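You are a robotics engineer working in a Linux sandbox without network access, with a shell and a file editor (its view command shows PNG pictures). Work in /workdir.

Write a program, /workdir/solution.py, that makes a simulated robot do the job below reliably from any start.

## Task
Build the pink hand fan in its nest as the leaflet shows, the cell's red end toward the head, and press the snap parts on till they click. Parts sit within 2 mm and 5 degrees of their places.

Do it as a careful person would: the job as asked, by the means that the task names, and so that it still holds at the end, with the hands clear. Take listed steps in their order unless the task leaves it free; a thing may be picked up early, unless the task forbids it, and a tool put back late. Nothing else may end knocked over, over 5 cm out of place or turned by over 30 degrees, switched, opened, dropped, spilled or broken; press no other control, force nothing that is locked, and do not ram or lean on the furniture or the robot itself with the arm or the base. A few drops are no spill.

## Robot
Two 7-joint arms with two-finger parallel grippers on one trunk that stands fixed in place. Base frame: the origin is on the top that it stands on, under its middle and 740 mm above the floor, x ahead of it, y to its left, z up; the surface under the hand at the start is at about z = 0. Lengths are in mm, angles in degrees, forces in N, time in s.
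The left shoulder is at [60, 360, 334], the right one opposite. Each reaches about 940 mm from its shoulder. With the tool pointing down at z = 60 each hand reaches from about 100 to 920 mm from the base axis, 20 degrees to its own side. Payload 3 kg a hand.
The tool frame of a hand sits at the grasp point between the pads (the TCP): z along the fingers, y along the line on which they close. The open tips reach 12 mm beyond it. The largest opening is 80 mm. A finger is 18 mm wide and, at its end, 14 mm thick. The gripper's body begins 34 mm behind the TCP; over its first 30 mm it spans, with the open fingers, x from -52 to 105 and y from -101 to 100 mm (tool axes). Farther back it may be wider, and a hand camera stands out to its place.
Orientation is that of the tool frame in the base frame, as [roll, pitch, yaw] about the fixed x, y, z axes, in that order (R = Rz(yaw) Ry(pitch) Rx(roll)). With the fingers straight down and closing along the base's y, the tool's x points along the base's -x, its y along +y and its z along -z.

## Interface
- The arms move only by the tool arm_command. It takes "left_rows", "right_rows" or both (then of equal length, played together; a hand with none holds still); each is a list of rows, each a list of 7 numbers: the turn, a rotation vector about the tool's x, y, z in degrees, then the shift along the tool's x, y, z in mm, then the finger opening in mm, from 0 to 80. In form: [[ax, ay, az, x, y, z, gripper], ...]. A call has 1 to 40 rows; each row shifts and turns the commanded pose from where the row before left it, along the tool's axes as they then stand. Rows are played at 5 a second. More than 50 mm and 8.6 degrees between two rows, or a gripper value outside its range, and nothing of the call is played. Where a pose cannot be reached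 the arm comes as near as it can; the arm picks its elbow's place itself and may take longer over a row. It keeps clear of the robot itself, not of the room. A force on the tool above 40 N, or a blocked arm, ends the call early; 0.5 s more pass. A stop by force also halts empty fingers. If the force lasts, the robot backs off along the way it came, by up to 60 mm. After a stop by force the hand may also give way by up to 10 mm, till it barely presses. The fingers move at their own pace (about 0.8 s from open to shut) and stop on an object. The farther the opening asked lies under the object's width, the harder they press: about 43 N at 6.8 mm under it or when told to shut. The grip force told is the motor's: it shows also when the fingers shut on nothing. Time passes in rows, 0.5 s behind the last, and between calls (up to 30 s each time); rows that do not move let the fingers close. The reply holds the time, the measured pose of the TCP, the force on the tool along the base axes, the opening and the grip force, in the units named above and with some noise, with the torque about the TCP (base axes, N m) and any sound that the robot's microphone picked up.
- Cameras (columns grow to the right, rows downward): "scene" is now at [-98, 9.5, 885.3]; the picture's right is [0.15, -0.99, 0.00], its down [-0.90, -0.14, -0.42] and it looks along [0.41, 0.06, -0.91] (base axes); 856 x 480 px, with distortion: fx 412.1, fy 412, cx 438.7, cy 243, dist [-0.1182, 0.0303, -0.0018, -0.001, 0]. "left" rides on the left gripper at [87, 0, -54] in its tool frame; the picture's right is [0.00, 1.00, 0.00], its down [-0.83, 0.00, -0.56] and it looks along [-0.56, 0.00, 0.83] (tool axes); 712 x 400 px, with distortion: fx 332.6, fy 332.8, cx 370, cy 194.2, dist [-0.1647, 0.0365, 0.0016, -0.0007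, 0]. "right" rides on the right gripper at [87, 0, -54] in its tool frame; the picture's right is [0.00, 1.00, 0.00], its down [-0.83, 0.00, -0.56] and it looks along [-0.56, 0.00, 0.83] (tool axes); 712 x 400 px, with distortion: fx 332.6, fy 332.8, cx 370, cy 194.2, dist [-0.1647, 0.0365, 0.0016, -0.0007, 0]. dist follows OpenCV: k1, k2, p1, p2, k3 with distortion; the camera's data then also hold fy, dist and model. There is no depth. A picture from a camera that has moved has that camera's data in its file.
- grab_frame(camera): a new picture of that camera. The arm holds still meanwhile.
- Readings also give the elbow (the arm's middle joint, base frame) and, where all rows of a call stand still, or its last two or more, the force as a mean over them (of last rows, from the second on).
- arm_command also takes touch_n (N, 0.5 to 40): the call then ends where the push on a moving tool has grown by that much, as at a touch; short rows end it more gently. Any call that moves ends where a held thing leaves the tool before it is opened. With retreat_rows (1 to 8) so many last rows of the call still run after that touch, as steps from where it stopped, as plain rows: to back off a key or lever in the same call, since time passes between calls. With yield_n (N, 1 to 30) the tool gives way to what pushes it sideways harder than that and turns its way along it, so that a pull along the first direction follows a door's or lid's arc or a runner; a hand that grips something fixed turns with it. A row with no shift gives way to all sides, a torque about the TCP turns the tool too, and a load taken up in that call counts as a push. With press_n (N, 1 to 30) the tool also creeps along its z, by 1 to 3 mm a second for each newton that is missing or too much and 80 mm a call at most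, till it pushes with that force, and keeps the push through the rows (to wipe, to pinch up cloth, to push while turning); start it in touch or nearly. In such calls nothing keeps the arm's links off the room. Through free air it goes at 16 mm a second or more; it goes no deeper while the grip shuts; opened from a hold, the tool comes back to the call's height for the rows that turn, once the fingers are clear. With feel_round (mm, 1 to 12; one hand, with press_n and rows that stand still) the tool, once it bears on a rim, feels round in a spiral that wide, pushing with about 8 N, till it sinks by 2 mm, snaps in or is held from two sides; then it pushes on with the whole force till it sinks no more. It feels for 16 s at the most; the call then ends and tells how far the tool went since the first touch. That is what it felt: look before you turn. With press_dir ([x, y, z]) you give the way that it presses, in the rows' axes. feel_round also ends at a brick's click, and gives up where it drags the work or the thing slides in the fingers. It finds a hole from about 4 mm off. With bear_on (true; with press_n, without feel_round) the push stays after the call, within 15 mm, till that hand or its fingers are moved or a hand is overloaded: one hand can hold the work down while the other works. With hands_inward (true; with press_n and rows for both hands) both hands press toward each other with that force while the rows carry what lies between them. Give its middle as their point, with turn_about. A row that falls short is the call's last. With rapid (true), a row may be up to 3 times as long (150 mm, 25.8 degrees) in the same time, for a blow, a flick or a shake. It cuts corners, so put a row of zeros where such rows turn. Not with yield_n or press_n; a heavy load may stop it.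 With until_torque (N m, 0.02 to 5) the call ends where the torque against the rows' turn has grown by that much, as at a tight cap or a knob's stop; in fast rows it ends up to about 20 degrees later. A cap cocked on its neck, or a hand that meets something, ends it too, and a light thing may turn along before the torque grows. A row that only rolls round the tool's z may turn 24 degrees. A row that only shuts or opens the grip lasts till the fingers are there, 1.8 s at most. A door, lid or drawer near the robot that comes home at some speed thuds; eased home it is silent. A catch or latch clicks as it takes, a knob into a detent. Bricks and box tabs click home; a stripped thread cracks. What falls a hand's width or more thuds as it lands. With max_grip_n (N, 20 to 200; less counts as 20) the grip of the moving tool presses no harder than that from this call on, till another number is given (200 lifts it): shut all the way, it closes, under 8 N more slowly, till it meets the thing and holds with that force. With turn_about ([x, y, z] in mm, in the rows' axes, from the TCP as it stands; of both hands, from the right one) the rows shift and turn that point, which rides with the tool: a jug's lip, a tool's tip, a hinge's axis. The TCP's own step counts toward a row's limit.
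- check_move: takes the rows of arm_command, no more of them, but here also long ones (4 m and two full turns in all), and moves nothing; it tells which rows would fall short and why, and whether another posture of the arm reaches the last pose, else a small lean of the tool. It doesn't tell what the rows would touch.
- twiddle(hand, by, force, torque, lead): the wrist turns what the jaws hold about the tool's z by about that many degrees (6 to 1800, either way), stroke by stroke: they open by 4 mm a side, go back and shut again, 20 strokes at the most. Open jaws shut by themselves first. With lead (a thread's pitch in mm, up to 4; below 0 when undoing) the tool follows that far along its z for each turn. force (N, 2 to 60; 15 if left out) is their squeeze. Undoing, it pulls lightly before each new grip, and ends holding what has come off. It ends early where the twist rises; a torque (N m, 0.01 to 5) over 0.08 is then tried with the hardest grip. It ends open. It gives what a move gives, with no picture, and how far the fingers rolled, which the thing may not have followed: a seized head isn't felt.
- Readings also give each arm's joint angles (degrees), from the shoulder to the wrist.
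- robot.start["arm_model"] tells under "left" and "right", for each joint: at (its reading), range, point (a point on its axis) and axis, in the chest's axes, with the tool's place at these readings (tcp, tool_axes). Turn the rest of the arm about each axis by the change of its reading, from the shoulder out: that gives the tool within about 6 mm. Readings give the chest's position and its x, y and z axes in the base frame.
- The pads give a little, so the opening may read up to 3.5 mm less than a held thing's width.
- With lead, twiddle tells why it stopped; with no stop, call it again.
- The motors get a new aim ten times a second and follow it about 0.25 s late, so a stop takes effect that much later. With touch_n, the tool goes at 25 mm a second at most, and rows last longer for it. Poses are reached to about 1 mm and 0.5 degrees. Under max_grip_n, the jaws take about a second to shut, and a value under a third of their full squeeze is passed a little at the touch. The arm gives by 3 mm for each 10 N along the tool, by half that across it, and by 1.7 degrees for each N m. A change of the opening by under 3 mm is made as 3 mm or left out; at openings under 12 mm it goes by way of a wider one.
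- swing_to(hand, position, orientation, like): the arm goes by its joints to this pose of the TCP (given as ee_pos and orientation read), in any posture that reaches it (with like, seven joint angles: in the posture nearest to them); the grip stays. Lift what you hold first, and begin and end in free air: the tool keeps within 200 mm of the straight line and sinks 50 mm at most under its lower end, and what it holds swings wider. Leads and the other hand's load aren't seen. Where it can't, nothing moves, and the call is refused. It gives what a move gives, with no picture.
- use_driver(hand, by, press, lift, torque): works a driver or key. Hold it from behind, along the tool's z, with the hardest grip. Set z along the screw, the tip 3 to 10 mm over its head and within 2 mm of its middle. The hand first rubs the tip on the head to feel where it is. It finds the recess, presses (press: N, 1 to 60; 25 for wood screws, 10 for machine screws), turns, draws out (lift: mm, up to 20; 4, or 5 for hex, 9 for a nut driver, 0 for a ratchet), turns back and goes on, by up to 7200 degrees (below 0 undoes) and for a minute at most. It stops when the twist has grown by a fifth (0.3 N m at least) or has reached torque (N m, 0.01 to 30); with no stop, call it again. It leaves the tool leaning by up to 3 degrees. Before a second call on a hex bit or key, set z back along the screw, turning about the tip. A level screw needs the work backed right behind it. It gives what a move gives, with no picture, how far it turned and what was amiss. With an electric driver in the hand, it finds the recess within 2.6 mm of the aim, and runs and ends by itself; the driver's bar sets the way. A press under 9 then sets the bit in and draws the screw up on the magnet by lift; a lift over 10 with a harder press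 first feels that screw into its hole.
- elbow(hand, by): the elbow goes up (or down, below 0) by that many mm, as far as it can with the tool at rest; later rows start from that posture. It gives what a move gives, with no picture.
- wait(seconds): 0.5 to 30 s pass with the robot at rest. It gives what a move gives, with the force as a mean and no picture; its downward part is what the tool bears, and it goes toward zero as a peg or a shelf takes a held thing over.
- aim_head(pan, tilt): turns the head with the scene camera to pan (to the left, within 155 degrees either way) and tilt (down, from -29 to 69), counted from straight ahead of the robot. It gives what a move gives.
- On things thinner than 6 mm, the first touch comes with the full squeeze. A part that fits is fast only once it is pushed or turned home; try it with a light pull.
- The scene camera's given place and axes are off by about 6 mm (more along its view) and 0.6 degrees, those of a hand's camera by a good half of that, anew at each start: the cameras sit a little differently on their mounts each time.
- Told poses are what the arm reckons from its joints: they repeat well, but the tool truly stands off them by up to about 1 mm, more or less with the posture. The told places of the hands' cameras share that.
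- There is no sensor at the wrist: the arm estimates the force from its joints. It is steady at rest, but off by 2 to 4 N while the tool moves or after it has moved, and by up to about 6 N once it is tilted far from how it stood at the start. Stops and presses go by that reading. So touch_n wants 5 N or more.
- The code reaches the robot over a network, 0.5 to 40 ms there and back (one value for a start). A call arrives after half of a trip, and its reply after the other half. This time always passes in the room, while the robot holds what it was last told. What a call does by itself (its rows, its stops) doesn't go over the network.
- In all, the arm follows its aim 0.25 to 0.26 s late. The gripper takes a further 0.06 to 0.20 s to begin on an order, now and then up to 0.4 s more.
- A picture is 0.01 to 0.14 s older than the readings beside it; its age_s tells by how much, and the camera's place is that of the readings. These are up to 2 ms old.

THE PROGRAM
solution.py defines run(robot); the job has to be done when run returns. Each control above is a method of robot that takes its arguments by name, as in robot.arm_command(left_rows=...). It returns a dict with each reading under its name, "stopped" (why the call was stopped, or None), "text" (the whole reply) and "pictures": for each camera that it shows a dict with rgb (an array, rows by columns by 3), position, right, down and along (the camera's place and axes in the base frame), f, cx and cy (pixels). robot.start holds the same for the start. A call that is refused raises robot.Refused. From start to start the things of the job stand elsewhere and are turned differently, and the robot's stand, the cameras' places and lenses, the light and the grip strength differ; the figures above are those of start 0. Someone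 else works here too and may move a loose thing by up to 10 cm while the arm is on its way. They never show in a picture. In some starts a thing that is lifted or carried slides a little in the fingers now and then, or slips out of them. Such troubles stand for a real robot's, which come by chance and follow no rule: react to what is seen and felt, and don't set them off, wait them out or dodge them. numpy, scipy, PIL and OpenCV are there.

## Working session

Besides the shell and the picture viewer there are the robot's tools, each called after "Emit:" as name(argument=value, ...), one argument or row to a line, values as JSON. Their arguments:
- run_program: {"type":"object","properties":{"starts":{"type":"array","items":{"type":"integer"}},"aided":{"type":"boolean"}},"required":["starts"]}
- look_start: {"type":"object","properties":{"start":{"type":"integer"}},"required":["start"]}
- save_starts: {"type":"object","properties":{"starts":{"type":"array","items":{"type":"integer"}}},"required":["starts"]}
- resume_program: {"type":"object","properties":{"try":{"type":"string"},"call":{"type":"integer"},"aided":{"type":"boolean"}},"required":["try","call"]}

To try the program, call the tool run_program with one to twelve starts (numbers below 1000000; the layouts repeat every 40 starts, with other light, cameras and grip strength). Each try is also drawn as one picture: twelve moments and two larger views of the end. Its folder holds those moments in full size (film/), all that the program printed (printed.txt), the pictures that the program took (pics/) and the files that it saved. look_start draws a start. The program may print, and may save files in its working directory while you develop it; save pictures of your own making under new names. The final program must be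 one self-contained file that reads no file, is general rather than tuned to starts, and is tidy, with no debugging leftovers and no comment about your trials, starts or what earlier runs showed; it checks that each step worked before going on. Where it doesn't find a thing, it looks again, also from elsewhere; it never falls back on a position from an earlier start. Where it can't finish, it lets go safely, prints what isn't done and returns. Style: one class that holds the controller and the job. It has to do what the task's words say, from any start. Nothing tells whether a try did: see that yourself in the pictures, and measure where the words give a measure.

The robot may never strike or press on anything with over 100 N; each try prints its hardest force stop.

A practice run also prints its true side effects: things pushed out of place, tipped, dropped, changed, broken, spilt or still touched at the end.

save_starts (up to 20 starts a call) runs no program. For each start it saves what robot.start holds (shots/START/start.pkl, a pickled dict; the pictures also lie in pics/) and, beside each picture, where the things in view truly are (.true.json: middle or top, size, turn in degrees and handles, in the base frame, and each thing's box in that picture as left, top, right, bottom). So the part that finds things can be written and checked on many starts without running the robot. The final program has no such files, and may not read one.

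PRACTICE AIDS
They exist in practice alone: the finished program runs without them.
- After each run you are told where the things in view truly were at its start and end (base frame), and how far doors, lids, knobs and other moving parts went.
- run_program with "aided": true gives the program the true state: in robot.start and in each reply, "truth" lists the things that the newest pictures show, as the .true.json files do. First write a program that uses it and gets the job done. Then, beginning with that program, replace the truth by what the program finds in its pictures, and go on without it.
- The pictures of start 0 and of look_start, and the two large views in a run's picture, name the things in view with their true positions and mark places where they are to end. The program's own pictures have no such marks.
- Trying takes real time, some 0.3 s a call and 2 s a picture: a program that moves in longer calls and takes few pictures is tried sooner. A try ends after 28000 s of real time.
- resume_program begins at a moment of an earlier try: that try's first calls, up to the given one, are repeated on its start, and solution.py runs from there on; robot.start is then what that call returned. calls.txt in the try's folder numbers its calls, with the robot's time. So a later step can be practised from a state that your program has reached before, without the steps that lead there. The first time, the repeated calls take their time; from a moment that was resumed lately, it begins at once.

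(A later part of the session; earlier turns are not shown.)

```bash
cd /workdir; cat dev/src/40_parts.py; ls; ls runs 2>/dev/null | tail -5
```

```text
# ---------------------------------------------------------------- the nest and the parts

PLATE = 10.0        # top of the nest's plate
NEST = [prism(oblong(-188, 68, -68, 68), 0, PLATE, "pale", "top"),
        prism(oblong(-177, -168.6, -12, 12), PLATE, 17, "dark", "top bottom"),
        *(prism(oblong(-158, -140, y, y + 9.3), PLATE, 17, "dark", "top bottom") for y in (17.7, -27)),
        *(prism(sector(48.7, 57, a - 20, a + 20), PLATE, 17, "dark", "top bottom") for a in (0, 115, -115)),
        *(prism(circle(4, x, y), PLATE, 11, "dark", "top bottom") for x in (-178, 58) for y in (58, -58))]
BLADE = np.array([(11.5, -5.9), (25.4, -11.6), (36.9, -11.5), (40.5, -4.6), (40.3, 8.7), (36.2, 13.4), (11.7, 3.5)])


def dot(outline, height, tint="dark"):
    """A flat mark or a hole in a top face."""
    return prism(outline, height, height + 0.02, tint, "top bottom")


# Each model has its origin at its underside and, where it has a direction, +x toward the fan's head.
MODELS = {
    "back shell": [prism(circle(48), 0, 14, "pink"), prism(circle(45.5), 14, 17.2, "pink", "top"),
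                   prism(oblong(-168.2, -44, -17.1, 17.1), 0, 9.7, "pink", "top bottom"),
                   prism(oblong(-92.5, -89.6, -6, 6), 9.7, 18.7, "red", "top sides")],
    "motor": [prism(circle(12), 0, 13), prism(circle(11.7), 13, 14, "pale", "top crease"), dot(circle(9.75), 14),
              dot(circle(7.1), 14.02, "light"), prism(circle(3.55), 14.04, 18, "yellow"), prism(circle(1.5), 18, 25)],
    "clamp ring": [prism(circle(16.7), 0, 10, "black", "top crease"), dot(circle(7.75), 10)],
    "rotor": [prism(circle(12.5), 0, 14, "yellow", "top crease"),
              *(prism(BLADE, -0.5, 0.5, "yellow", "top bottom", shift(z=4.1, yaw=a) @ turn(0, 16.5))
                for a in range(38, 360, 60))],
    "front guard": [prism(circle(48.1), 0.3, 23.1, "light", "top bottom sides crease"),
                    prism(circle(13.85), 24, 32, "pale", "top crease")],
    "badge": [prism(circle(17.2), 0, 10.2, "yellow", "top crease")],
    "cell": posed(shift(z=9) @ turn(1, 90), [prism(circle(9), -32.3, 22.3, "blue"), prism(circle(9), 22.3, 31.4, "red"),
                                             prism(circle(9), 31.4, 32.5, "blue", "face")]),
    "switch board": [prism(oblong(-20, 12, -12, 12), 0, 1.6, "green", "top bottom"),
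                     prism(oblong(-6, 6, -6, 6), 1.6, 9.3, "black"), prism(circle(3), 9.3, 18.8, "light", "top sides"),
                     prism(oblong(-18, -12.4, -3, 3), 1.6, 2.6, "black", "top bottom"),
                     *(dot(circle(2, -15, y)[::2], 1.6) for y in (7.5, -7.5))],
    "handle shell": [prism(oblong(-59.3, 59.3, -17.1, 17.1), 0, 17.4, "pink"), dot(circle(4.5, 40.5), 17.4)],
    "push button": [prism(circle(7.5), 0.4, 8, "light", "bottom sides"), prism(circle(7.15), 8, 9, "light", "top")],
}


def grounded(pose, model):
    """A pose, raised or lowered until the model rests on the mat."""
    return shift(z=-min(placed(pose, body.corners)[:, 2].min() for body in model)) @ pose


def topples(model, *turns, mark=None, look=None, plain=1.0):
    """What is known of a part that lies on its side or upside down.

    model: the part as it looks from any side. turns: axes and angles of the ways in which it can rest.
    mark: an outline that only its top or only its underside has. look: its colours, where they are not its top's.
    plain: the share of its outline that stands out; the rest mirrors the mat.
    """
    rests = [grounded(turn(*way), model) for way in ((1, 0), *turns)]
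    return SimpleNamespace(model=model, rests=rests, mark=mark, look=look, plain=plain)


def patch(colours, outline, bottom, top):
    return colours, np.array([[*corner, z] for z in (bottom, top) for corner in outline])


# The parts that can topple when they slip from a hand.
TOPPLES = {
    "motor": topples([prism(circle(12), 0, 14, "pale"), *MODELS["motor"][2:5],
                      prism(circle(1.5), 18, 25, "pale", "sides")], (1, 90), mark=MODELS["motor"][3],
                     look=[patch("white grey black brass", circle(10), 8, 18)], plain=0.75),
    "clamp ring": topples([prism(circle(16.9), 0, 10, "black")], (1, 90), mark=dot(circle(13.3), 0)),
    "badge": topples([prism(circle(17.7), 0, 10, "yellow")], (1, 90), mark=dot(circle(14.3), 0)),
    "switch board": topples(MODELS["switch board"] + [dot(circle(2, -15, y)[::2], -0.02) for y in (7.5, -7.5)],
                            (1, 118), (1, -135), (0, 118), (0, -118), look=[patch("green", circle(9), 6, 12)]),
    "handle shell": topples(MODELS["handle shell"], (1, 90), (1, -90), (1, 180),
                            mark=dot(oblong(-57.6, 57.6, -15.2, 15.2), 0)),
    "push button": topples([prism(circle(7.5), 0.3, 8.6, "light")], (1, 90), mark=dot(circle(4.2), 0)),
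}


def is_toppled(pose):
    return bool(tilt_of(pose) > 65)


# What each thing looks like: patches of colour, painted in turn. A patch without a colour may have any.
LOOKS = {
    "cell rest": [patch("grey white", oblong(-50, 50, -45, 45), 0, 5)],
    "back shell": [patch("pink red", oblong(-168, -44, -17, 17), 0, 11), patch("pink", circle(48), 0, 18),
                   patch("pink grey black", circle(41), 17, 18)],
    "motor": [patch("", circle(12), 0, 14), patch("grey black brass white", circle(11.5), 13, 14),
              patch("grey black brass", circle(10), 13, 14), patch("", circle(7), 14, 15),
              patch("brass gold yellow", circle(4), 14, 17)],
    "clamp ring": [patch("black", circle(17), 0, 10), patch("mat black", circle(9), 9, 10)],
    "rotor": [("yellow gold brass", body.corners) for body in MODELS["rotor"]],
    "front guard": [patch("white grey", circle(48), 0, 23), patch("white grey black", circle(44), 22, 23),
                    patch("white", circle(14), 24, 32)],
    "badge": [patch("", circle(18), 0, 10), patch("gold brass", circle(17.5), 9, 10)],
    "cell": [("blue", MODELS["cell"][0].corners), ("red pink", MODELS["cell"][1].corners),
             *(("", placed(shift(x, 0, 9) @ turn(1, 90), level(circle(9), 0))) for x in (-32.3, 32.5))],
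    "switch board": [patch("green", oblong(-20, 12, -12, 12), 0, 1.6),
                     patch("black green grey", oblong(-6, 6, -6, 6), 2, 9), patch("white grey", circle(2.5), 10, 19)],
    "handle shell": [patch("pink", oblong(-59.5, 59.5, -17, 17), 0, 17)],
    "push button": [patch("white grey black", circle(7.5), 0, 9), patch("white grey", circle(6), 8, 9)],
}
# After what turn a thing looks the same again, and in what steps it is sought.
TURNS = {"cell rest": (180, 10), "back shell": (360, 8), "rotor": (60, 10), "cell": (360, 15),
         "switch board": (360, 20), "handle shell": (180, 10)}


def tent(margin):
    """The leaflet, with its origin under the middle of its lower edge."""
    return np.array([[x, y, z] for y in (-210 - margin, 210 + margin)
                     for x, z in ((-margin, 0), (193, 0), (92 - margin, 266 + margin), (104, 266 + margin))], float)


LOOKS["leaflet"] = [("", tent(0)), (" ".join(("white", "grey", "black", "pink", "gold", "brass", "yellow")),
                                    np.array([[x, y, z] for y in (-210, 210) for x, z in ((0, 0), (14, 40))], float))]
# The rest's saddles and ribs are entered for both ways in which its plate may lie.
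CELL_REST = [prism(oblong(-50, 50, -45, 45), 0, 5, "pale", "top"),
             *(prism(oblong(x - 13, x + 13, y - half, y + half), 5, 18) for x in (25, -25)
               for y, half in ((23.5, 3.5), (0, 7), (-23.5, 3.5)))]


# The feet and shoulders of the arms, and the camera mast.
FOOT = np.r_[circle(72)[::6], [(4, 96), (4, -96), (-150, 72), (-150, -72)]]
ARM_BASE = [solid(np.r_[level(FOOT, 0), level(FOOT, 8), level(circle(58)[::5], 142),
                        level(oblong(-140, 0, -55, 55), 100)]),
            solid(np.r_[level(circle(58)[::5], 142), level(oblong(-55, 55, -130, 130), 290),
                        level(oblong(-55, 55, -130, 130), 395)])]
ROBOT_BODY = [prism(circle(54), 0, 47), prism(oblong(-45, 45, -36, 36), 47, 87),
              prism(oblong(-130, 76, -28, 28), 87, 110), prism(circle(21), 0, 860, pose=shift(z=60) @ turn(1, -6.5)),
              *(body for side in SIDES for body in posed(shift(*SHOULDER[side][:2]), ARM_BASE))]
# The controller lets no hand but its fingers come inside these.
COLUMNS = [prism(circle(103, *SHOULDER[side][:2])[::4], 0, 400) for side in SIDES]

ANY, ACROSS, LENGTHWISE = range(0, 360, 20), (0, 180), (90, 270)


def hold(width, tips, top, x=0, yaws=ACROSS):
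    """A way to hold a part: the width between the pads, how low the fingertips go, how high the part is there,
    the place along the part and the yaws of the hand."""
    return SimpleNamespace(width=width, tips=tips, top=top, x=x, yaws=yaws)


def part(seat, least, main, *spare, turns=(0,), snaps=0, thumb=(0, 0), rides=False, shy=0, gentle=False):
    """How a part is handled.

    seat: x and z of its place in the back shell. turns: the yaws at which it may go there.
    least: the lowest colour score worth a closer look. rides: whether it is apt to lie on other things.
    main: the hold that serves to fit it. spare: holds that only get it out of a tight spot.
    snaps: how far it stands proud of its seat before it clicks in, if it does.
    thumb: height of its top and the opening of the fingers that press on it.
    shy: how far from the fan's head it keeps while it comes down past it.
    gentle: whether it is let go without a push, which could wedge the switch board on its pegs.
    """
    return SimpleNamespace(seat=shift(seat[0], 0, seat[1]), least=least, main=main, spare=spare or [main], turns=turns,
                           round=len(turns) > 1, snaps=snaps, thumb=thumb, rides=rides, shy=shy, gentle=gentle)


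# In the order of the leaflet.
PARTS = {
    "back shell": part((0, 0), 0.4, hold(34.3, 1.5, 9.7, -66),
                       *(hold(34.3, tips, 9.7, x) for tips in (1, 5.5) for x in (-66, -90, -115))),
    "motor": part((0, 3), 0.5, hold(24, 6.8, 14, yaws=ANY), *(hold(24, tips, 14, yaws=ANY) for tips in (1, 5)),
                  turns=ANY),
    "clamp ring": part((0, 9), 0.52, hold(34, 1.5, 10, yaws=ANY), hold(34, 0.5, 10, yaws=ANY),
                       turns=ANY, snaps=1.5, thumb=(10, 14)),
    "rotor": part((0, 20), 0.55, hold(25, 8.3, 14, yaws=ANY), turns=range(0, 360, 60), snaps=1.5, thumb=(14, 0)),
    "front guard": part((0, 14), 0.53, hold(28, 24.8, 32, yaws=ANY), turns=ANY, snaps=1.5, thumb=(32, 0)),
    "badge": part((0, 38), 0.68, hold(36, 2, 10, yaws=ANY), hold(36, 0.5, 10, yaws=ANY),
                  turns=ANY, snaps=1.5, thumb=(10, 0)),
    "cell": part((-126.6, 4.6), 0.42, hold(18, 6.5, 13),
                 *(hold(18, tips, 13, x) for tips in (1.5, 6.5) for x in (0, 12, -12, 23, -23)),
                 *(hold(65, tips, 18, yaws=LENGTHWISE) for tips in (3, 11.5)), snaps=5.2, thumb=(18, 0), rides=True),
    "switch board": part((-68, 14), 0.3, hold(12, 3, 9.3), hold(12, 2.5, 9.3, yaws=range(0, 360, 90)),
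                         hold(6, 10.5, 18.8, yaws=ANY), rides=True, gentle=True),
    "handle shell": part((-108.5, 10.2), 0.55, hold(34, 4, 17.4),
                         *(hold(34, tips, 17.4, x) for tips in (2, 11.5) for x in (0, 25, -25, 45, -45)),
                         snaps=1.5, thumb=(17, 0), shy=2.5, gentle=True),
    "push button": part((-68, 28), 0.62, hold(15, 2, 9, yaws=ANY), hold(15, 0.3, 9, yaws=ANY),
                        turns=ACROSS, snaps=1.5, thumb=(9, 0)),
}
MODELS["cell rest"] = CELL_REST
# What fingers have to keep clear of: the back shell's head is a bowl.
SOLIDS = {**MODELS, "back shell": [prism(circle(48), 0, 4), *MODELS["back shell"][2:],
                                   *(prism(sector(46, 48, a, a + 45), 0, 17.2) for a in range(0, 360, 45))]}
HOVER = 50.0        # how far above a grip or a seat the hand stops to look


def main_grip(name, yaw):
    """The tool's pose, in a part's frame, for the hold that serves to fit it."""
    main = PARTS[name].main
    return shift(main.x, 0, main.tips, yaw) @ DOWN @ shift(z=-TIP)


def grip_at(tool, width, odd, plain=False, drawn=None, sweep=0, openings=None, rest=np.eye(4)):
    """A pose of the tool at a part of some width, and how odd a way to take it that is.

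    plain: whether it is the hold that serves to fit the part. drawn: where the hand draws the part to and lets go.
    sweep: how far to one side of the part the hand stands, if it only sweeps it to its middle.
    openings: how wide the fingers may be on the way down. rest: the part's pose over a spot where it is set down.
    """
    return SimpleNamespace(tool=tool, width=width, odd=odd, plain=plain, drawn=drawn, sweep=sweep, rest=rest,
                           openings=openings or [width + 15, width + 9])


def outward(point):
    """The level way from the axis of the nearer arm's base to a point."""
    return min(((point - SHOULDER[side]) * (1, 1, 0) for side in SIDES), key=norm)
dev
keep
pics
runs
shots
solution.py
start0
047_start2032
047_start211
047_start217
047_start264
047_start53
```

```bash
cd /workdir; ls dev; grep -h "toppled motor" runs/*/log.txt | awk '{print $NF, $(NF-1)}' | sort -n | uniq -c | tail -40 | tr '\n' ';'
```

```text
backcams.pkl
base.py
build.py
dims.py
e1.py
e2.py
e3.py
e4.py
ed.py
edge.py
ee
f_nest.py
f_parts.py
f_parts2.py
f_parts3.py
fx37.pkl
hooks.py
kin.py
lib.py
lint.py
mk_top.py
mkresume.py
nest37.pkl
nests.pkl
pic.py
post.pkl
replay.py
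resume.py
sheet.py
sm
src
t.py
t1.py
t2.py
t3.py
t_2030.py
t_cal.py
t_det.py
t_dim.py
t_edge.py
t_ex.py
t_false.py
t_fan.py
t_final.py
t_fit.py
t_grip.py
t_held.py
t_leaf.py
t_map.py
t_mot.py
t_n267.py
t_nest.py
t_nest2.py
t_nrank.py
t_ov.py
t_pics.py
t_pics2.py
t_plan.py
t_r2.py
t_r3.py
t_r41.py
t_r67.py
t_ref.py
t_right.py
t_room.py
t_slide.py
t_spot.py
t_stem.py
t_tmp.py
t_top.py
t_x.py
tl
tools.py
truth.py
tt
v_tmp.py
verify.py
vt.py
x1.py
x2.py
x3.py
x4.py
x5.py
x6.py
x_stem.py
x_top.py
```

```bash
cd /workdir; cat dev/src/60_class.py; cat dev/t_ex.py dev/t_false.py dev/replay.py
```

```text
# ---------------------------------------------------------------- the controller and the job

class FanBuilder:
    """Drives the two arms and builds the fan."""

    def __init__(self, robot):
        self.robot = robot
        self.state = dict(robot.start)
        self.opening = {side: 80.0 for side in SIDES}
        self.aim = {}               # where a hand is commanded to be, as far as that is known
        self.trail = {side: [] for side in SIDES}   # postures that each arm has swung from
        self.shunned = {side: [] for side in SIDES}  # postures that the controller would not swing to
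        self.bumps = 0
        self.mount = {side: inv(self.tool(side)) @ told_pose(robot.start["pictures"][side]) for side in SIDES}
        self.mount["scene"] = np.eye(4)
        self.gains = {camera: np.ones(3) for camera in self.mount}
        self.nest = None            # pose of the nest
        self.nest_for = {}          # pose of the nest as each arm with a calibrated camera reckons it
        self.fan = shift(z=PLATE)   # pose of the back shell in the nest
        self.room = ROBOT_BODY      # bodies that stay where they are
        self.leaflet = None
        self.flat = footprints()    # map cells on which nothing unknown stands
        self.clutter = None         # distance from each map cell to anything that is not known to be flat
        self.places = {}            # pose of each part that lies loose
        self.misled = []            # names and places that did not stand a closer look
        self.slipped = set()        # names of parts that have slipped from a hand
        self.built = []             # names of the parts that sit in the fan
        self.barred = []            # sides and tool poses of grips that did not work
        self.clicked = False
        self.held = None            # side, name and pose in the tool of the part in a hand

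    # ------------------------------------------------------------ readings and short moves

    def call(self, control, **arguments):
        reply = getattr(self.robot, control)(**arguments)
        self.state.update(reply)
        if control not in ("wait", "grab_frame"):
            self.aim = {}
        self.clicked |= any(word in str(reply.get("heard")) for word in ("snap", "click"))
        return reply

    def tool(self, side):
        rotation = Rotation.from_euler("xyz", self.state[side + "_orientation"], degrees=True)
        return pose_of(self.state[side + "_ee_pos"], rotation.as_matrix())

    def joints(self, side):
        return np.array(self.state[side + "_joint angles"], float)

    def force(self, side):
        return np.array(self.state[side + "_force"], float)

    def rows_to(self, side, goal, step):
        """Rows that lead straight to a goal, step mm at a time."""
        way = inv(self.aim.get(side, self.tool(side))) @ goal
        rotation = turn_vector(way)
        count = int(np.clip(np.ceil(max(norm(way[:3, 3]) / step, norm(rotation) / 6)), 1, 38))
        return [[*(rotation / count).tolist(), *(way[:3, 3] @ nudge(np.r_[0, 0, 0, rotation * i / count])[:3, :3]
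                                                 / count).tolist(), self.opening[side]] for i in range(count)]

    def glide(self, side, goal, step=20.0, **options):
        """Moves a hand in a straight line and tells whether it got there."""
        for _ in range(3):
            reply = self.call("arm_command", **{side + "_rows": self.rows_to(side, goal, step)}, **options)
            if options or "left the tool" not in str(reply["stopped"]):
                break
        miss = inv(goal) @ self.tool(side)
        if not reply["stopped"] and norm(miss[:3, 3]) < 2:
            self.aim[side] = goal @ nudge(0.35 * np.r_[miss[:3, 3], turn_vector(miss)])
        return not reply["stopped"] and norm(miss[:3, 3]) < 4

    def can_glide(self, side, goal):
        return "fall short" not in self.robot.check_move(**{side + "_rows": self.rows_to(side, goal, 20.0)})["text"]

    def set_fingers(self, side, opening):
        self.opening[side] = float(opening)
        return self.call("arm_command", **{side + "_rows": [[0, 0, 0, 0, 0, 0, self.opening[side]]]})

    # ------------------------------------------------------------ long moves

    def tool_balls(self, side):
        """The hand, its fingers and what it holds, as balls in the tool frame."""
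        if not self.held or self.held.side != side:
            return np.r_[HAND_BALLS, finger_balls(self.opening[side])]
        points = np.concatenate([np.r_[body.corners, body.edges[:, 0]] for body in MODELS[self.held.name]])
        points = placed(self.held.pose, points[np.unique((points / 10).round(), axis=0, return_index=True)[1]])
        fingers = finger_balls(self.state[side + "_grip_width"])
        return np.r_[HAND_BALLS, fingers, np.c_[points, np.full(len(points), 3.0)]]

    def obstacles(self, without=None):
        return self.room + self.known_bodies(without)

    def known_bodies(self, without=None):
        """The nest, the fan as far as it is built, and the loose things."""
        bodies = posed(self.nest, self.station(SOLIDS)) if self.nest is not None else []
        return bodies + [body for name, pose in self.places.items() if name != without
                         for body in posed(pose, MODELS[name])]

    def station(self, models):
        """The nest and what is built in it, in the nest's frame."""
        return NEST + [body for name in self.built for body in posed(self.fan @ PARTS[name].seat, models[name])]

    def gaps(self, centres, radii, bodies):
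        """The gap from each ball to the bodies and to what stands, unknown, on the table."""
        gap = clearance(centres, radii, bodies)
        if self.clutter is not None:
            row, column = map_cells(centres)
            gap = np.minimum(gap, np.hypot(self.clutter[row, column], np.maximum(centres[..., 2] - CLUTTER, 0)) - radii)
        return gap

    def posture_for(self, side, poses, bodies, in_tool):
        """The easiest clear posture for the first pose from which rows reach the others, and its cost."""
        found = postures(side, poses[0], 3)
        cost = strain(found) + 0.15 * np.abs(found - self.joints(side)).sum(1)
        for posture in self.shunned[side]:
            cost += 150 * (norm((found - posture)[:, :6], axis=1) < 20)
        for pose in poses[1:]:
            others = postures(side, pose, 3)
            if not len(found) or not len(others):
                return None, np.inf
            apart = cdist(found, others, w=(0.2, 1, 0.2, 1, 1, 1, 1))
            cost += np.where(apart.min(1) < 35, 0.5 * strain(others[apart.argmin(1)]), np.inf)
        order = np.argsort(cost)[:40]
        centres, radii = arm_balls(side, found[order], in_tool)
        clear = (self.gaps(centres, radii, bodies) > 8) & (clearance(centres, radii, COLUMNS) > 3)
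        clear = (clear & ((centres[..., 2] - radii > 50) | (radii < 60))).all(1)
        order = order[clear & np.isfinite(cost[order])]
        return (found[order[0]], cost[order[0]]) if len(order) else (None, np.inf)

    def swing_is_clear(self, side, start, goal, bodies, in_tool):
        """Whether the joints can go evenly from one posture to another without the arm meeting anything."""
        share = np.linspace(0, 1, 5 + int(np.abs(goal - start).max() / 2.5))[:, None]
        path = start + share * (goal - start)
        tcp, axes = link_frames(side, path)[7]
        if norm(tcp - tcp[0] - share * (tcp[-1] - tcp[0]), axis=1).max() > 170:
            return False
        if tcp[:, 2].min() < min(tcp[0, 2], tcp[-1, 2]) - 35 or (self.held and axes[:, 2, 2].max() > -0.5):
            return False
        centres, radii = arm_balls(side, path, in_tool)
        gap = np.minimum(self.gaps(centres, radii, bodies), centres[..., 2] - radii)
        near_ends = np.minimum(*(gap[end] + 0.1 * norm(tcp - tcp[end], axis=1)[:, None] for end in (0, -1))) - 3
        return (gap > np.maximum(np.minimum(near_ends, 6), np.minimum(near_ends.min(1)[:, None], 18))).all()

    def route(self, side, goal, refused):
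        """The quickest row of clear swings to a posture, or None."""
        start, bodies, in_tool = self.joints(side), self.obstacles() + COLUMNS, self.tool_balls(side)
        stations, trail = way_stations(side, start, goal), np.array([start, *self.trail[side][-12:]])
        stations = stations[self.gaps(*arm_balls(side, stations, in_tool), bodies).min(1) > 18]
        trail = trail[self.gaps(*arm_balls(side, trail, in_tool), bodies).min(1) > 6]
        nodes = np.array([start, goal, *stations, *trail])
        cost = 40 + cdist(nodes, nodes)
        if self.held:
            cost += 0.5 * link_frames(side, nodes)[7][0][:, 2]
        for first, second in refused:
            cost[np.ix_(norm(nodes - first, axis=1) < 8, norm(nodes - second, axis=1) < 8)] = np.inf
        checked = set()
        for _ in range(800):
            before = dijkstra(cost, indices=0, return_predecessors=True)[1]
            if before[1] < 0:
                break
            path = [1]
            while path[0]:
                path.insert(0, before[path[0]])
            for leg in zip(path, path[1:]):
                if leg not in checked and not self.swing_is_clear(side, *nodes[list(leg)], bodies, in_tool):
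                    cost[leg] = np.inf
                    break
                checked.add(leg)
            else:
                return nodes[path[1:]]
        return None

    def swing(self, side, goal):
        """Swings an arm to a posture, in shorter legs where the controller finds no way for a long one.

        Returns the last reply, or None where even a short leg is refused.
        """
        pose = tool_at(side, goal)
        angles = Rotation.from_matrix(pose[:3, :3]).as_euler("xyz", degrees=True)
        try:
            return self.call("swing_to", hand=side, position=pose[:3, 3].tolist(), orientation=angles.tolist(),
                             like=goal.tolist())
        except self.robot.Refused:
            start = self.joints(side)
        if norm(np.r_[goal[0] + goal[2] - start[0] - start[2], (goal - start)[[1, 3, 4, 5, 6]]]) < 20:
            return None
        reply = self.swing(side, (start + goal) / 2)
        moved = norm(self.joints(side) - start) > 3
        return reply if reply is None or reply["stopped"] else self.swing(side, goal) if moved else None

    def travel(self, side, goal):
        """Takes an arm to a posture and tells whether it got there."""
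        refused = []
        for _ in range(5):
            hopeless = sum(np.array_equal(station, goal) for _, station in refused) > 1
            path = None if hopeless else self.route(side, goal, refused)
            if path is None:
                return False
            for station in path:
                self.trail[side].append(self.joints(side))
                reply = self.swing(side, station)
                if reply is None:
                    refused.append((self.joints(side), station))
                    self.shunned[side].append(station)
                    break
                if reply["stopped"]:
                    if "left the tool" not in reply["stopped"]:
                        self.shunned[side].append(station)
                        return self.back_off(side, reply["stopped"])
                    self.call("wait", seconds=1)
                    if self.held and not self.holds():
                        return False
                    break
            else:
                return True
        return False

    def back_off(self, side, reason):
        """Takes a stopped arm back the way it came, and gives up the job when it has met something twice."""
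        print(f"The {side} arm was stopped on its way: {reason}")
        self.bumps += "near the robot's body" not in reason
        self.swing(side, self.trail[side][-1])
        if self.bumps == 2:
            raise RuntimeError("the arms keep meeting something that the cameras did not show")
        return False

    def park(self, side):
        """Folds an arm up, out of the other's way and out of the scene camera's view."""
        return np.abs(self.joints(side) - PARKED).max() < 12 or self.travel(side, PARKED)

    def take_turn(self, side):
        """Parks the other arm."""
        if not self.park(SIDES[1 - SIDES.index(side)]):
            raise RuntimeError("an arm finds no way to its parking place")
        return True

    # ------------------------------------------------------------ pictures

    def snap(self, camera):
        """Takes a picture and returns it as a view."""
        if camera in SIDES:
            self.call("wait", seconds=0.5)
        return self.view_of(camera, self.call("grab_frame", camera=camera)["pictures"][camera])

    def view_of(self, camera, picture):
        """A picture in even colours, with its camera's pose and lens and with the bodies that cover part of it."""
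        rgb = (picture["rgb"] * self.gains[camera]).astype(np.float32)
        mat = rgb[::4, ::4][is_mat(rgb[::4, ::4])]
        if len(mat) > 500:
            rgb *= np.float32(PALETTE["mat"][0][1] / np.median(mat[:, 1]))
        carrier = self.tool(camera) if camera in SIDES else told_pose(picture)
        view = SimpleNamespace(camera=camera, pose=carrier @ self.mount[camera], rgb=rgb,
                               focal=np.array([picture["f"], picture["fy"]]), dist=picture["dist"],
                               centre=np.array([picture["cx"], picture["cy"]]), covers=[])
        if camera in SIDES:
            view.covers = posed(inv(self.mount[camera]), finger_bodies(self.state[camera + "_grip_width"]))
        return view

"""examine on recorded hover shots: old vs new"""
from t_fit import *
import multiprocessing as mp
def one(run):
    out=[]
    for _,i,name,v in shots(sys.argv[1],[run]):
        if name not in v.places: continue
        b=FanBuilder.__new__(FanBuilder); b.nest=v.nest; b.fan=v.fan; b.built=v.built; b.places={name:v.places[name]}; b.misled=[]; b.carve=lambda v:0; b.room=[]; b.slipped={name} if 'slip' in sys.argv else set()
        fits=[]; f0=b.fit_part
        def fp(*a): f=f0(*a); fits.append(f); return f
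        b.fit_part=fp; t0=time.time(); ok=b.examine(v,name); t=v.truth[name]; F=[(round(float(f.share),2),int(f.count)) for f in fits]
        if name in b.places:
            p=b.places[name]; mid=np.concatenate([x.corners for x in MODELS[name]]); c=placed(p,(mid.max(0)+mid.min(0))/2)
            e=c-t['centre']; bad=norm(e[:2])>3.5 or abs(e[2])>2.5
            out.append((bad or not ok,f"{run} {i} {name} z {t['centre'][2]} tilt {t['tilt']} {round(tilt_of(p))} err {e.round(1)} sure {ok} {F}",time.time()-t0))
        else: out.append((True,f"{run} {i} {name} NOT FOUND {t['centre']} believed {v.places[name][:3,3].round()} {F}",time.time()-t0))
    return out
runs=sorted(r.split('/')[-2] for k in sys.argv[2:] for r in glob.glob(f'/workdir/runs/{k}*/shots.pkl'))
R=sum(mp.Pool(2).map(one,runs),[])
for bad,l,_ in R:
    if bad: print(l)
print(len(R),'shots',np.mean([r[2] for r in R]))
from replay import *
b,S=replay('042_start1018',0)
k=[i for i,v in enumerate(S) if v.camera=='scene'][2]; b,S=replay('042_start1018',k+1)
b.find_room(S[k]); print(k,b.built,list(b.places))
for n in ('050','055','154','160','165','170','175','180'):
    f=f'/workdir/runs/045_start2018/pics/{n}_right'; c=json.load(open(f+'.json')); c['rgb']=cv2.imread(f+'.png')[...,::-1]
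    pose=told_pose(c); b.tool=lambda side:pose@inv(b.mount['right']); b.state['right_grip_width']=49
    ref=[v for v in S if v.camera=='right'][-1]
    v=b.view_of('right',c)
    aim=pose[:3,3]-pose[:3,2]*pose[2,3]/pose[2,2]
    print(n,'aim',aim.round(),[(round(float(s),2),p[:2,3].round().tolist()) for s,p in spot(v,'clamp ring',aim,260)])
    fit=b.identify(v,'clamp ring',shift(*aim),200)
    if fit: print('   identify',fit.pose[:3,3].round(),round(tilt_of(fit.pose)),round(fit.share,2),fit.count)
from t_map import *
def replay(run,i):
    """The builder as it stood at shot i."""
    S=load(run); s=int(run.split('start')[1])%40; d=pickle.load(open(f'/workdir/shots/{s}/start.pkl','rb')); b=FanBuilder(SimpleNamespace(start=d))
    i%=len(S); v=S[i]
    for side in SIDES: b.state[side+'_joint angles']=PARKED; b.nest_for[side]=v.nest
    if hasattr(v,'flat'):
        b.room=v.room; b.leaflet=v.leaflet; b.nest_for=v.nest_for; b.flat=np.unpackbits(v.flat)[:np.prod(MAP_SHAPE)].reshape(MAP_SHAPE)>0; b.nest=v.nest; b.places=dict(v.places); b.built=list(v.built); b.fan=v.fan
        unknown=cv2.morphologyEx((~b.flat).astype(np.uint8),cv2.MORPH_OPEN,np.ones((5,5))); b.clutter=CELL*cv2.distanceTransform(1-unknown,cv2.DIST_L2,5)
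        return b,S
    for k,u in enumerate(S[:i+1]):
        if u.tag=='nest' or u.held: continue
        w=S[min(k+1,i)]; b.nest=w.nest; b.places=dict(w.places); b.built=list(w.built); b.fan=w.fan
        if u.camera=='scene': b.find_room(u); b.flat=footprints()
        b.carve(u)
    b.places=dict(v.places); b.built=list(v.built); b.fan=v.fan
    return b,S
def around(b,p,r=200,sc=1.5):
    im=draw(b,p[0]-r,p[0]+r,p[1]-r,p[1]+r,sc); g=np.indices(im.shape[:2]).transpose(1,2,0)/sc
    row,col=map_cells(np.dstack([p[0]+r-g[...,0],p[1]+r-g[...,1]])); im[b.clutter[row,col]==0]//=2; return im
def why(b,name,n=8):
    G=list(b.plain_grips(name))+list(b.leaning_grips(name)); print(len(G),'grips')
    for g in sorted(G,key=lambda g:g.odd)[:n]:
        hand=np.r_[HAND_BALLS,finger_balls(g.width+9)]; P=placed(g.tool,hand[:,:3]); gap=b.gaps(P,hand[:,3],b.obstacles(name)); t=P[:,2]-hand[:,3]+10*(hand[:,2]>-20)
        print(round(g.odd),g.width,g.tool[:3,3],g.tool[:3,2],round(gap.min(),1),hand[gap.argmin()],round(t.min(),1),[round(min(999,b.posture_for(side,[g.tool@shift(z=-HOVER),g.tool],b.obstacles(),hand)[1])) for side in SIDES])
```

```bash
cd /workdir; cat runs/046_start2032/printed.txt; ls runs/046_start2032/pics/*.png | sed 's/.*\///;s/.png//' | tr '\n' ' '; cat dev/sheet.py; python dev/sheet.py 046 2032 19 24; head -c 1500 runs/046_start2032/calls.txt
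```

```text
The fingers have lost the back shell.
The fingers have lost the back shell.
Stopped: the back shell would not go into its place. Not fitted: back shell, motor, clamp ring, rotor, front guard, badge, cell, switch board, handle shell, push button.
000_left 000_right 000_scene 006_left 010_left 013_left 017_left 020_left 027_right 030_right 036_right 040_right 044_right 048_scene 055_right 080_right 085_right 096_left 101_left 112_right 128_right 132_scene 138_right 143_right 163_right 169_right 185_right 197_right 213_left 225_left 240_right 252_right 271_right 276_right """sheet.py RUN START [FIRST [COUNT [SCALE]]]: contact sheet of the program's pictures"""
import cv2,numpy as np,json,glob,sys
a=sys.argv; F=sorted(glob.glob(f'/workdir/runs/{a[1]}_start{a[2]}/pics/*.png'),key=lambda f:int(f.split('/')[-1].split('_')[0]))
if len(a)<4: print([f.split('/')[-1][:-4] for f in F]); sys.exit()
if ',' in a[3]: F=[f for f in F if str(int(f.split('/')[-1].split('_')[0])) in a[3].split(',')]
else: F=[f for f in F if int(f.split('/')[-1].split('_')[0])>=int(a[3])][:int(a[4])]
cols=int(a[5]) if a[5:] else 4; w=1424//cols; h=w*400//712; im=[]
for f in F:
    p=cv2.resize(cv2.imread(f),(w,h),interpolation=cv2.INTER_AREA); c=json.load(open(f[:-4]+'.json'))
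    cv2.putText(p,f.split('/')[-1][:-4]+str([round(x) for x in c['position']]),(3,13),0,.45,(0,255,255),1); im.append(p)
im+=[0*im[0]]*(-len(im)%cols); cv2.imwrite('/tmp/a.png',np.vstack([np.hstack(im[i:i+cols]) for i in range(0,len(im),cols)]))
1 2.9 s arm_command
2 4.9 s swing_to
3 6.8 s swing_to
4 7.8 s wait
5 7.8 s grab_frame
6 11.4 s swing_to
7 12.4 s wait
8 12.4 s grab_frame
9 13.7 s swing_to
10 14.7 s wait
11 14.7 s grab_frame
12 19.5 s swing_to
13 20.5 s wait
14 20.5 s grab_frame
15 22.3 s swing_to
16 23.3 s wait
17 23.3 s grab_frame
18 25.8 s swing_to
19 30.0 s swing_to
20 32.8 s swing_to
21 33.8 s wait
22 33.8 s grab_frame
23 35.6 s swing_to
24 36.6 s wait
25 36.6 s grab_frame
26 39.0 s swing_to
27 44.2 s swing_to
28 45.2 s wait
29 45.2 s grab_frame
30 49.5 s swing_to
31 50.5 s wait
32 50.5 s grab_frame
33 52.2 s swing_to
34 53.2 s swing_to
35 54.2 s wait
36 54.2 s grab_frame
37 55.9 s swing_to
38 58.5 s swing_to
39 58.6 s grab_frame
40 67.6 s arm_command
41 69.6 s swing_to
42 71.6 s swing_to
43 72.6 s wait
44 72.6 s grab_frame
45 73.6 s arm_command
46 73.6 s check_move
47 74.9 s arm_command
48 76.7 s arm_command
49 78.0 s arm_command
50 79.4 s arm_command
51 80.7 s arm_command
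52 81.6 s arm_command
53 85.0 s swing_to
54 85.0 s check_move
55 85.7 s arm_command
56 87.0 s arm_command
57 88.2 s arm_command
58 89.0 s arm_command
59 91.3 s arm_command
60 92.2 s arm_command
61 93.8 s arm_command
62 97.9 s arm_command
63 99.7 s swing_to
64 100.7 s wait
65 100.7 s grab_frame
66 101.9 s arm_command
67 106.0 s swing_to
68 107.1 s wait
69 107.1 s grab_frame
70 108.4 s arm_command
71 108.4 s check_move
72 109.6 s arm_command
73 113.8 s swing_to
74 116.3 s swing_to
75 118.9 s swing_to
76 121.5 s swing_to
77 122.5 s wait
```

```bash
cd /workdir; python dev/sheet.py 046 2032 48 21 3
```

```text
(no output)
```

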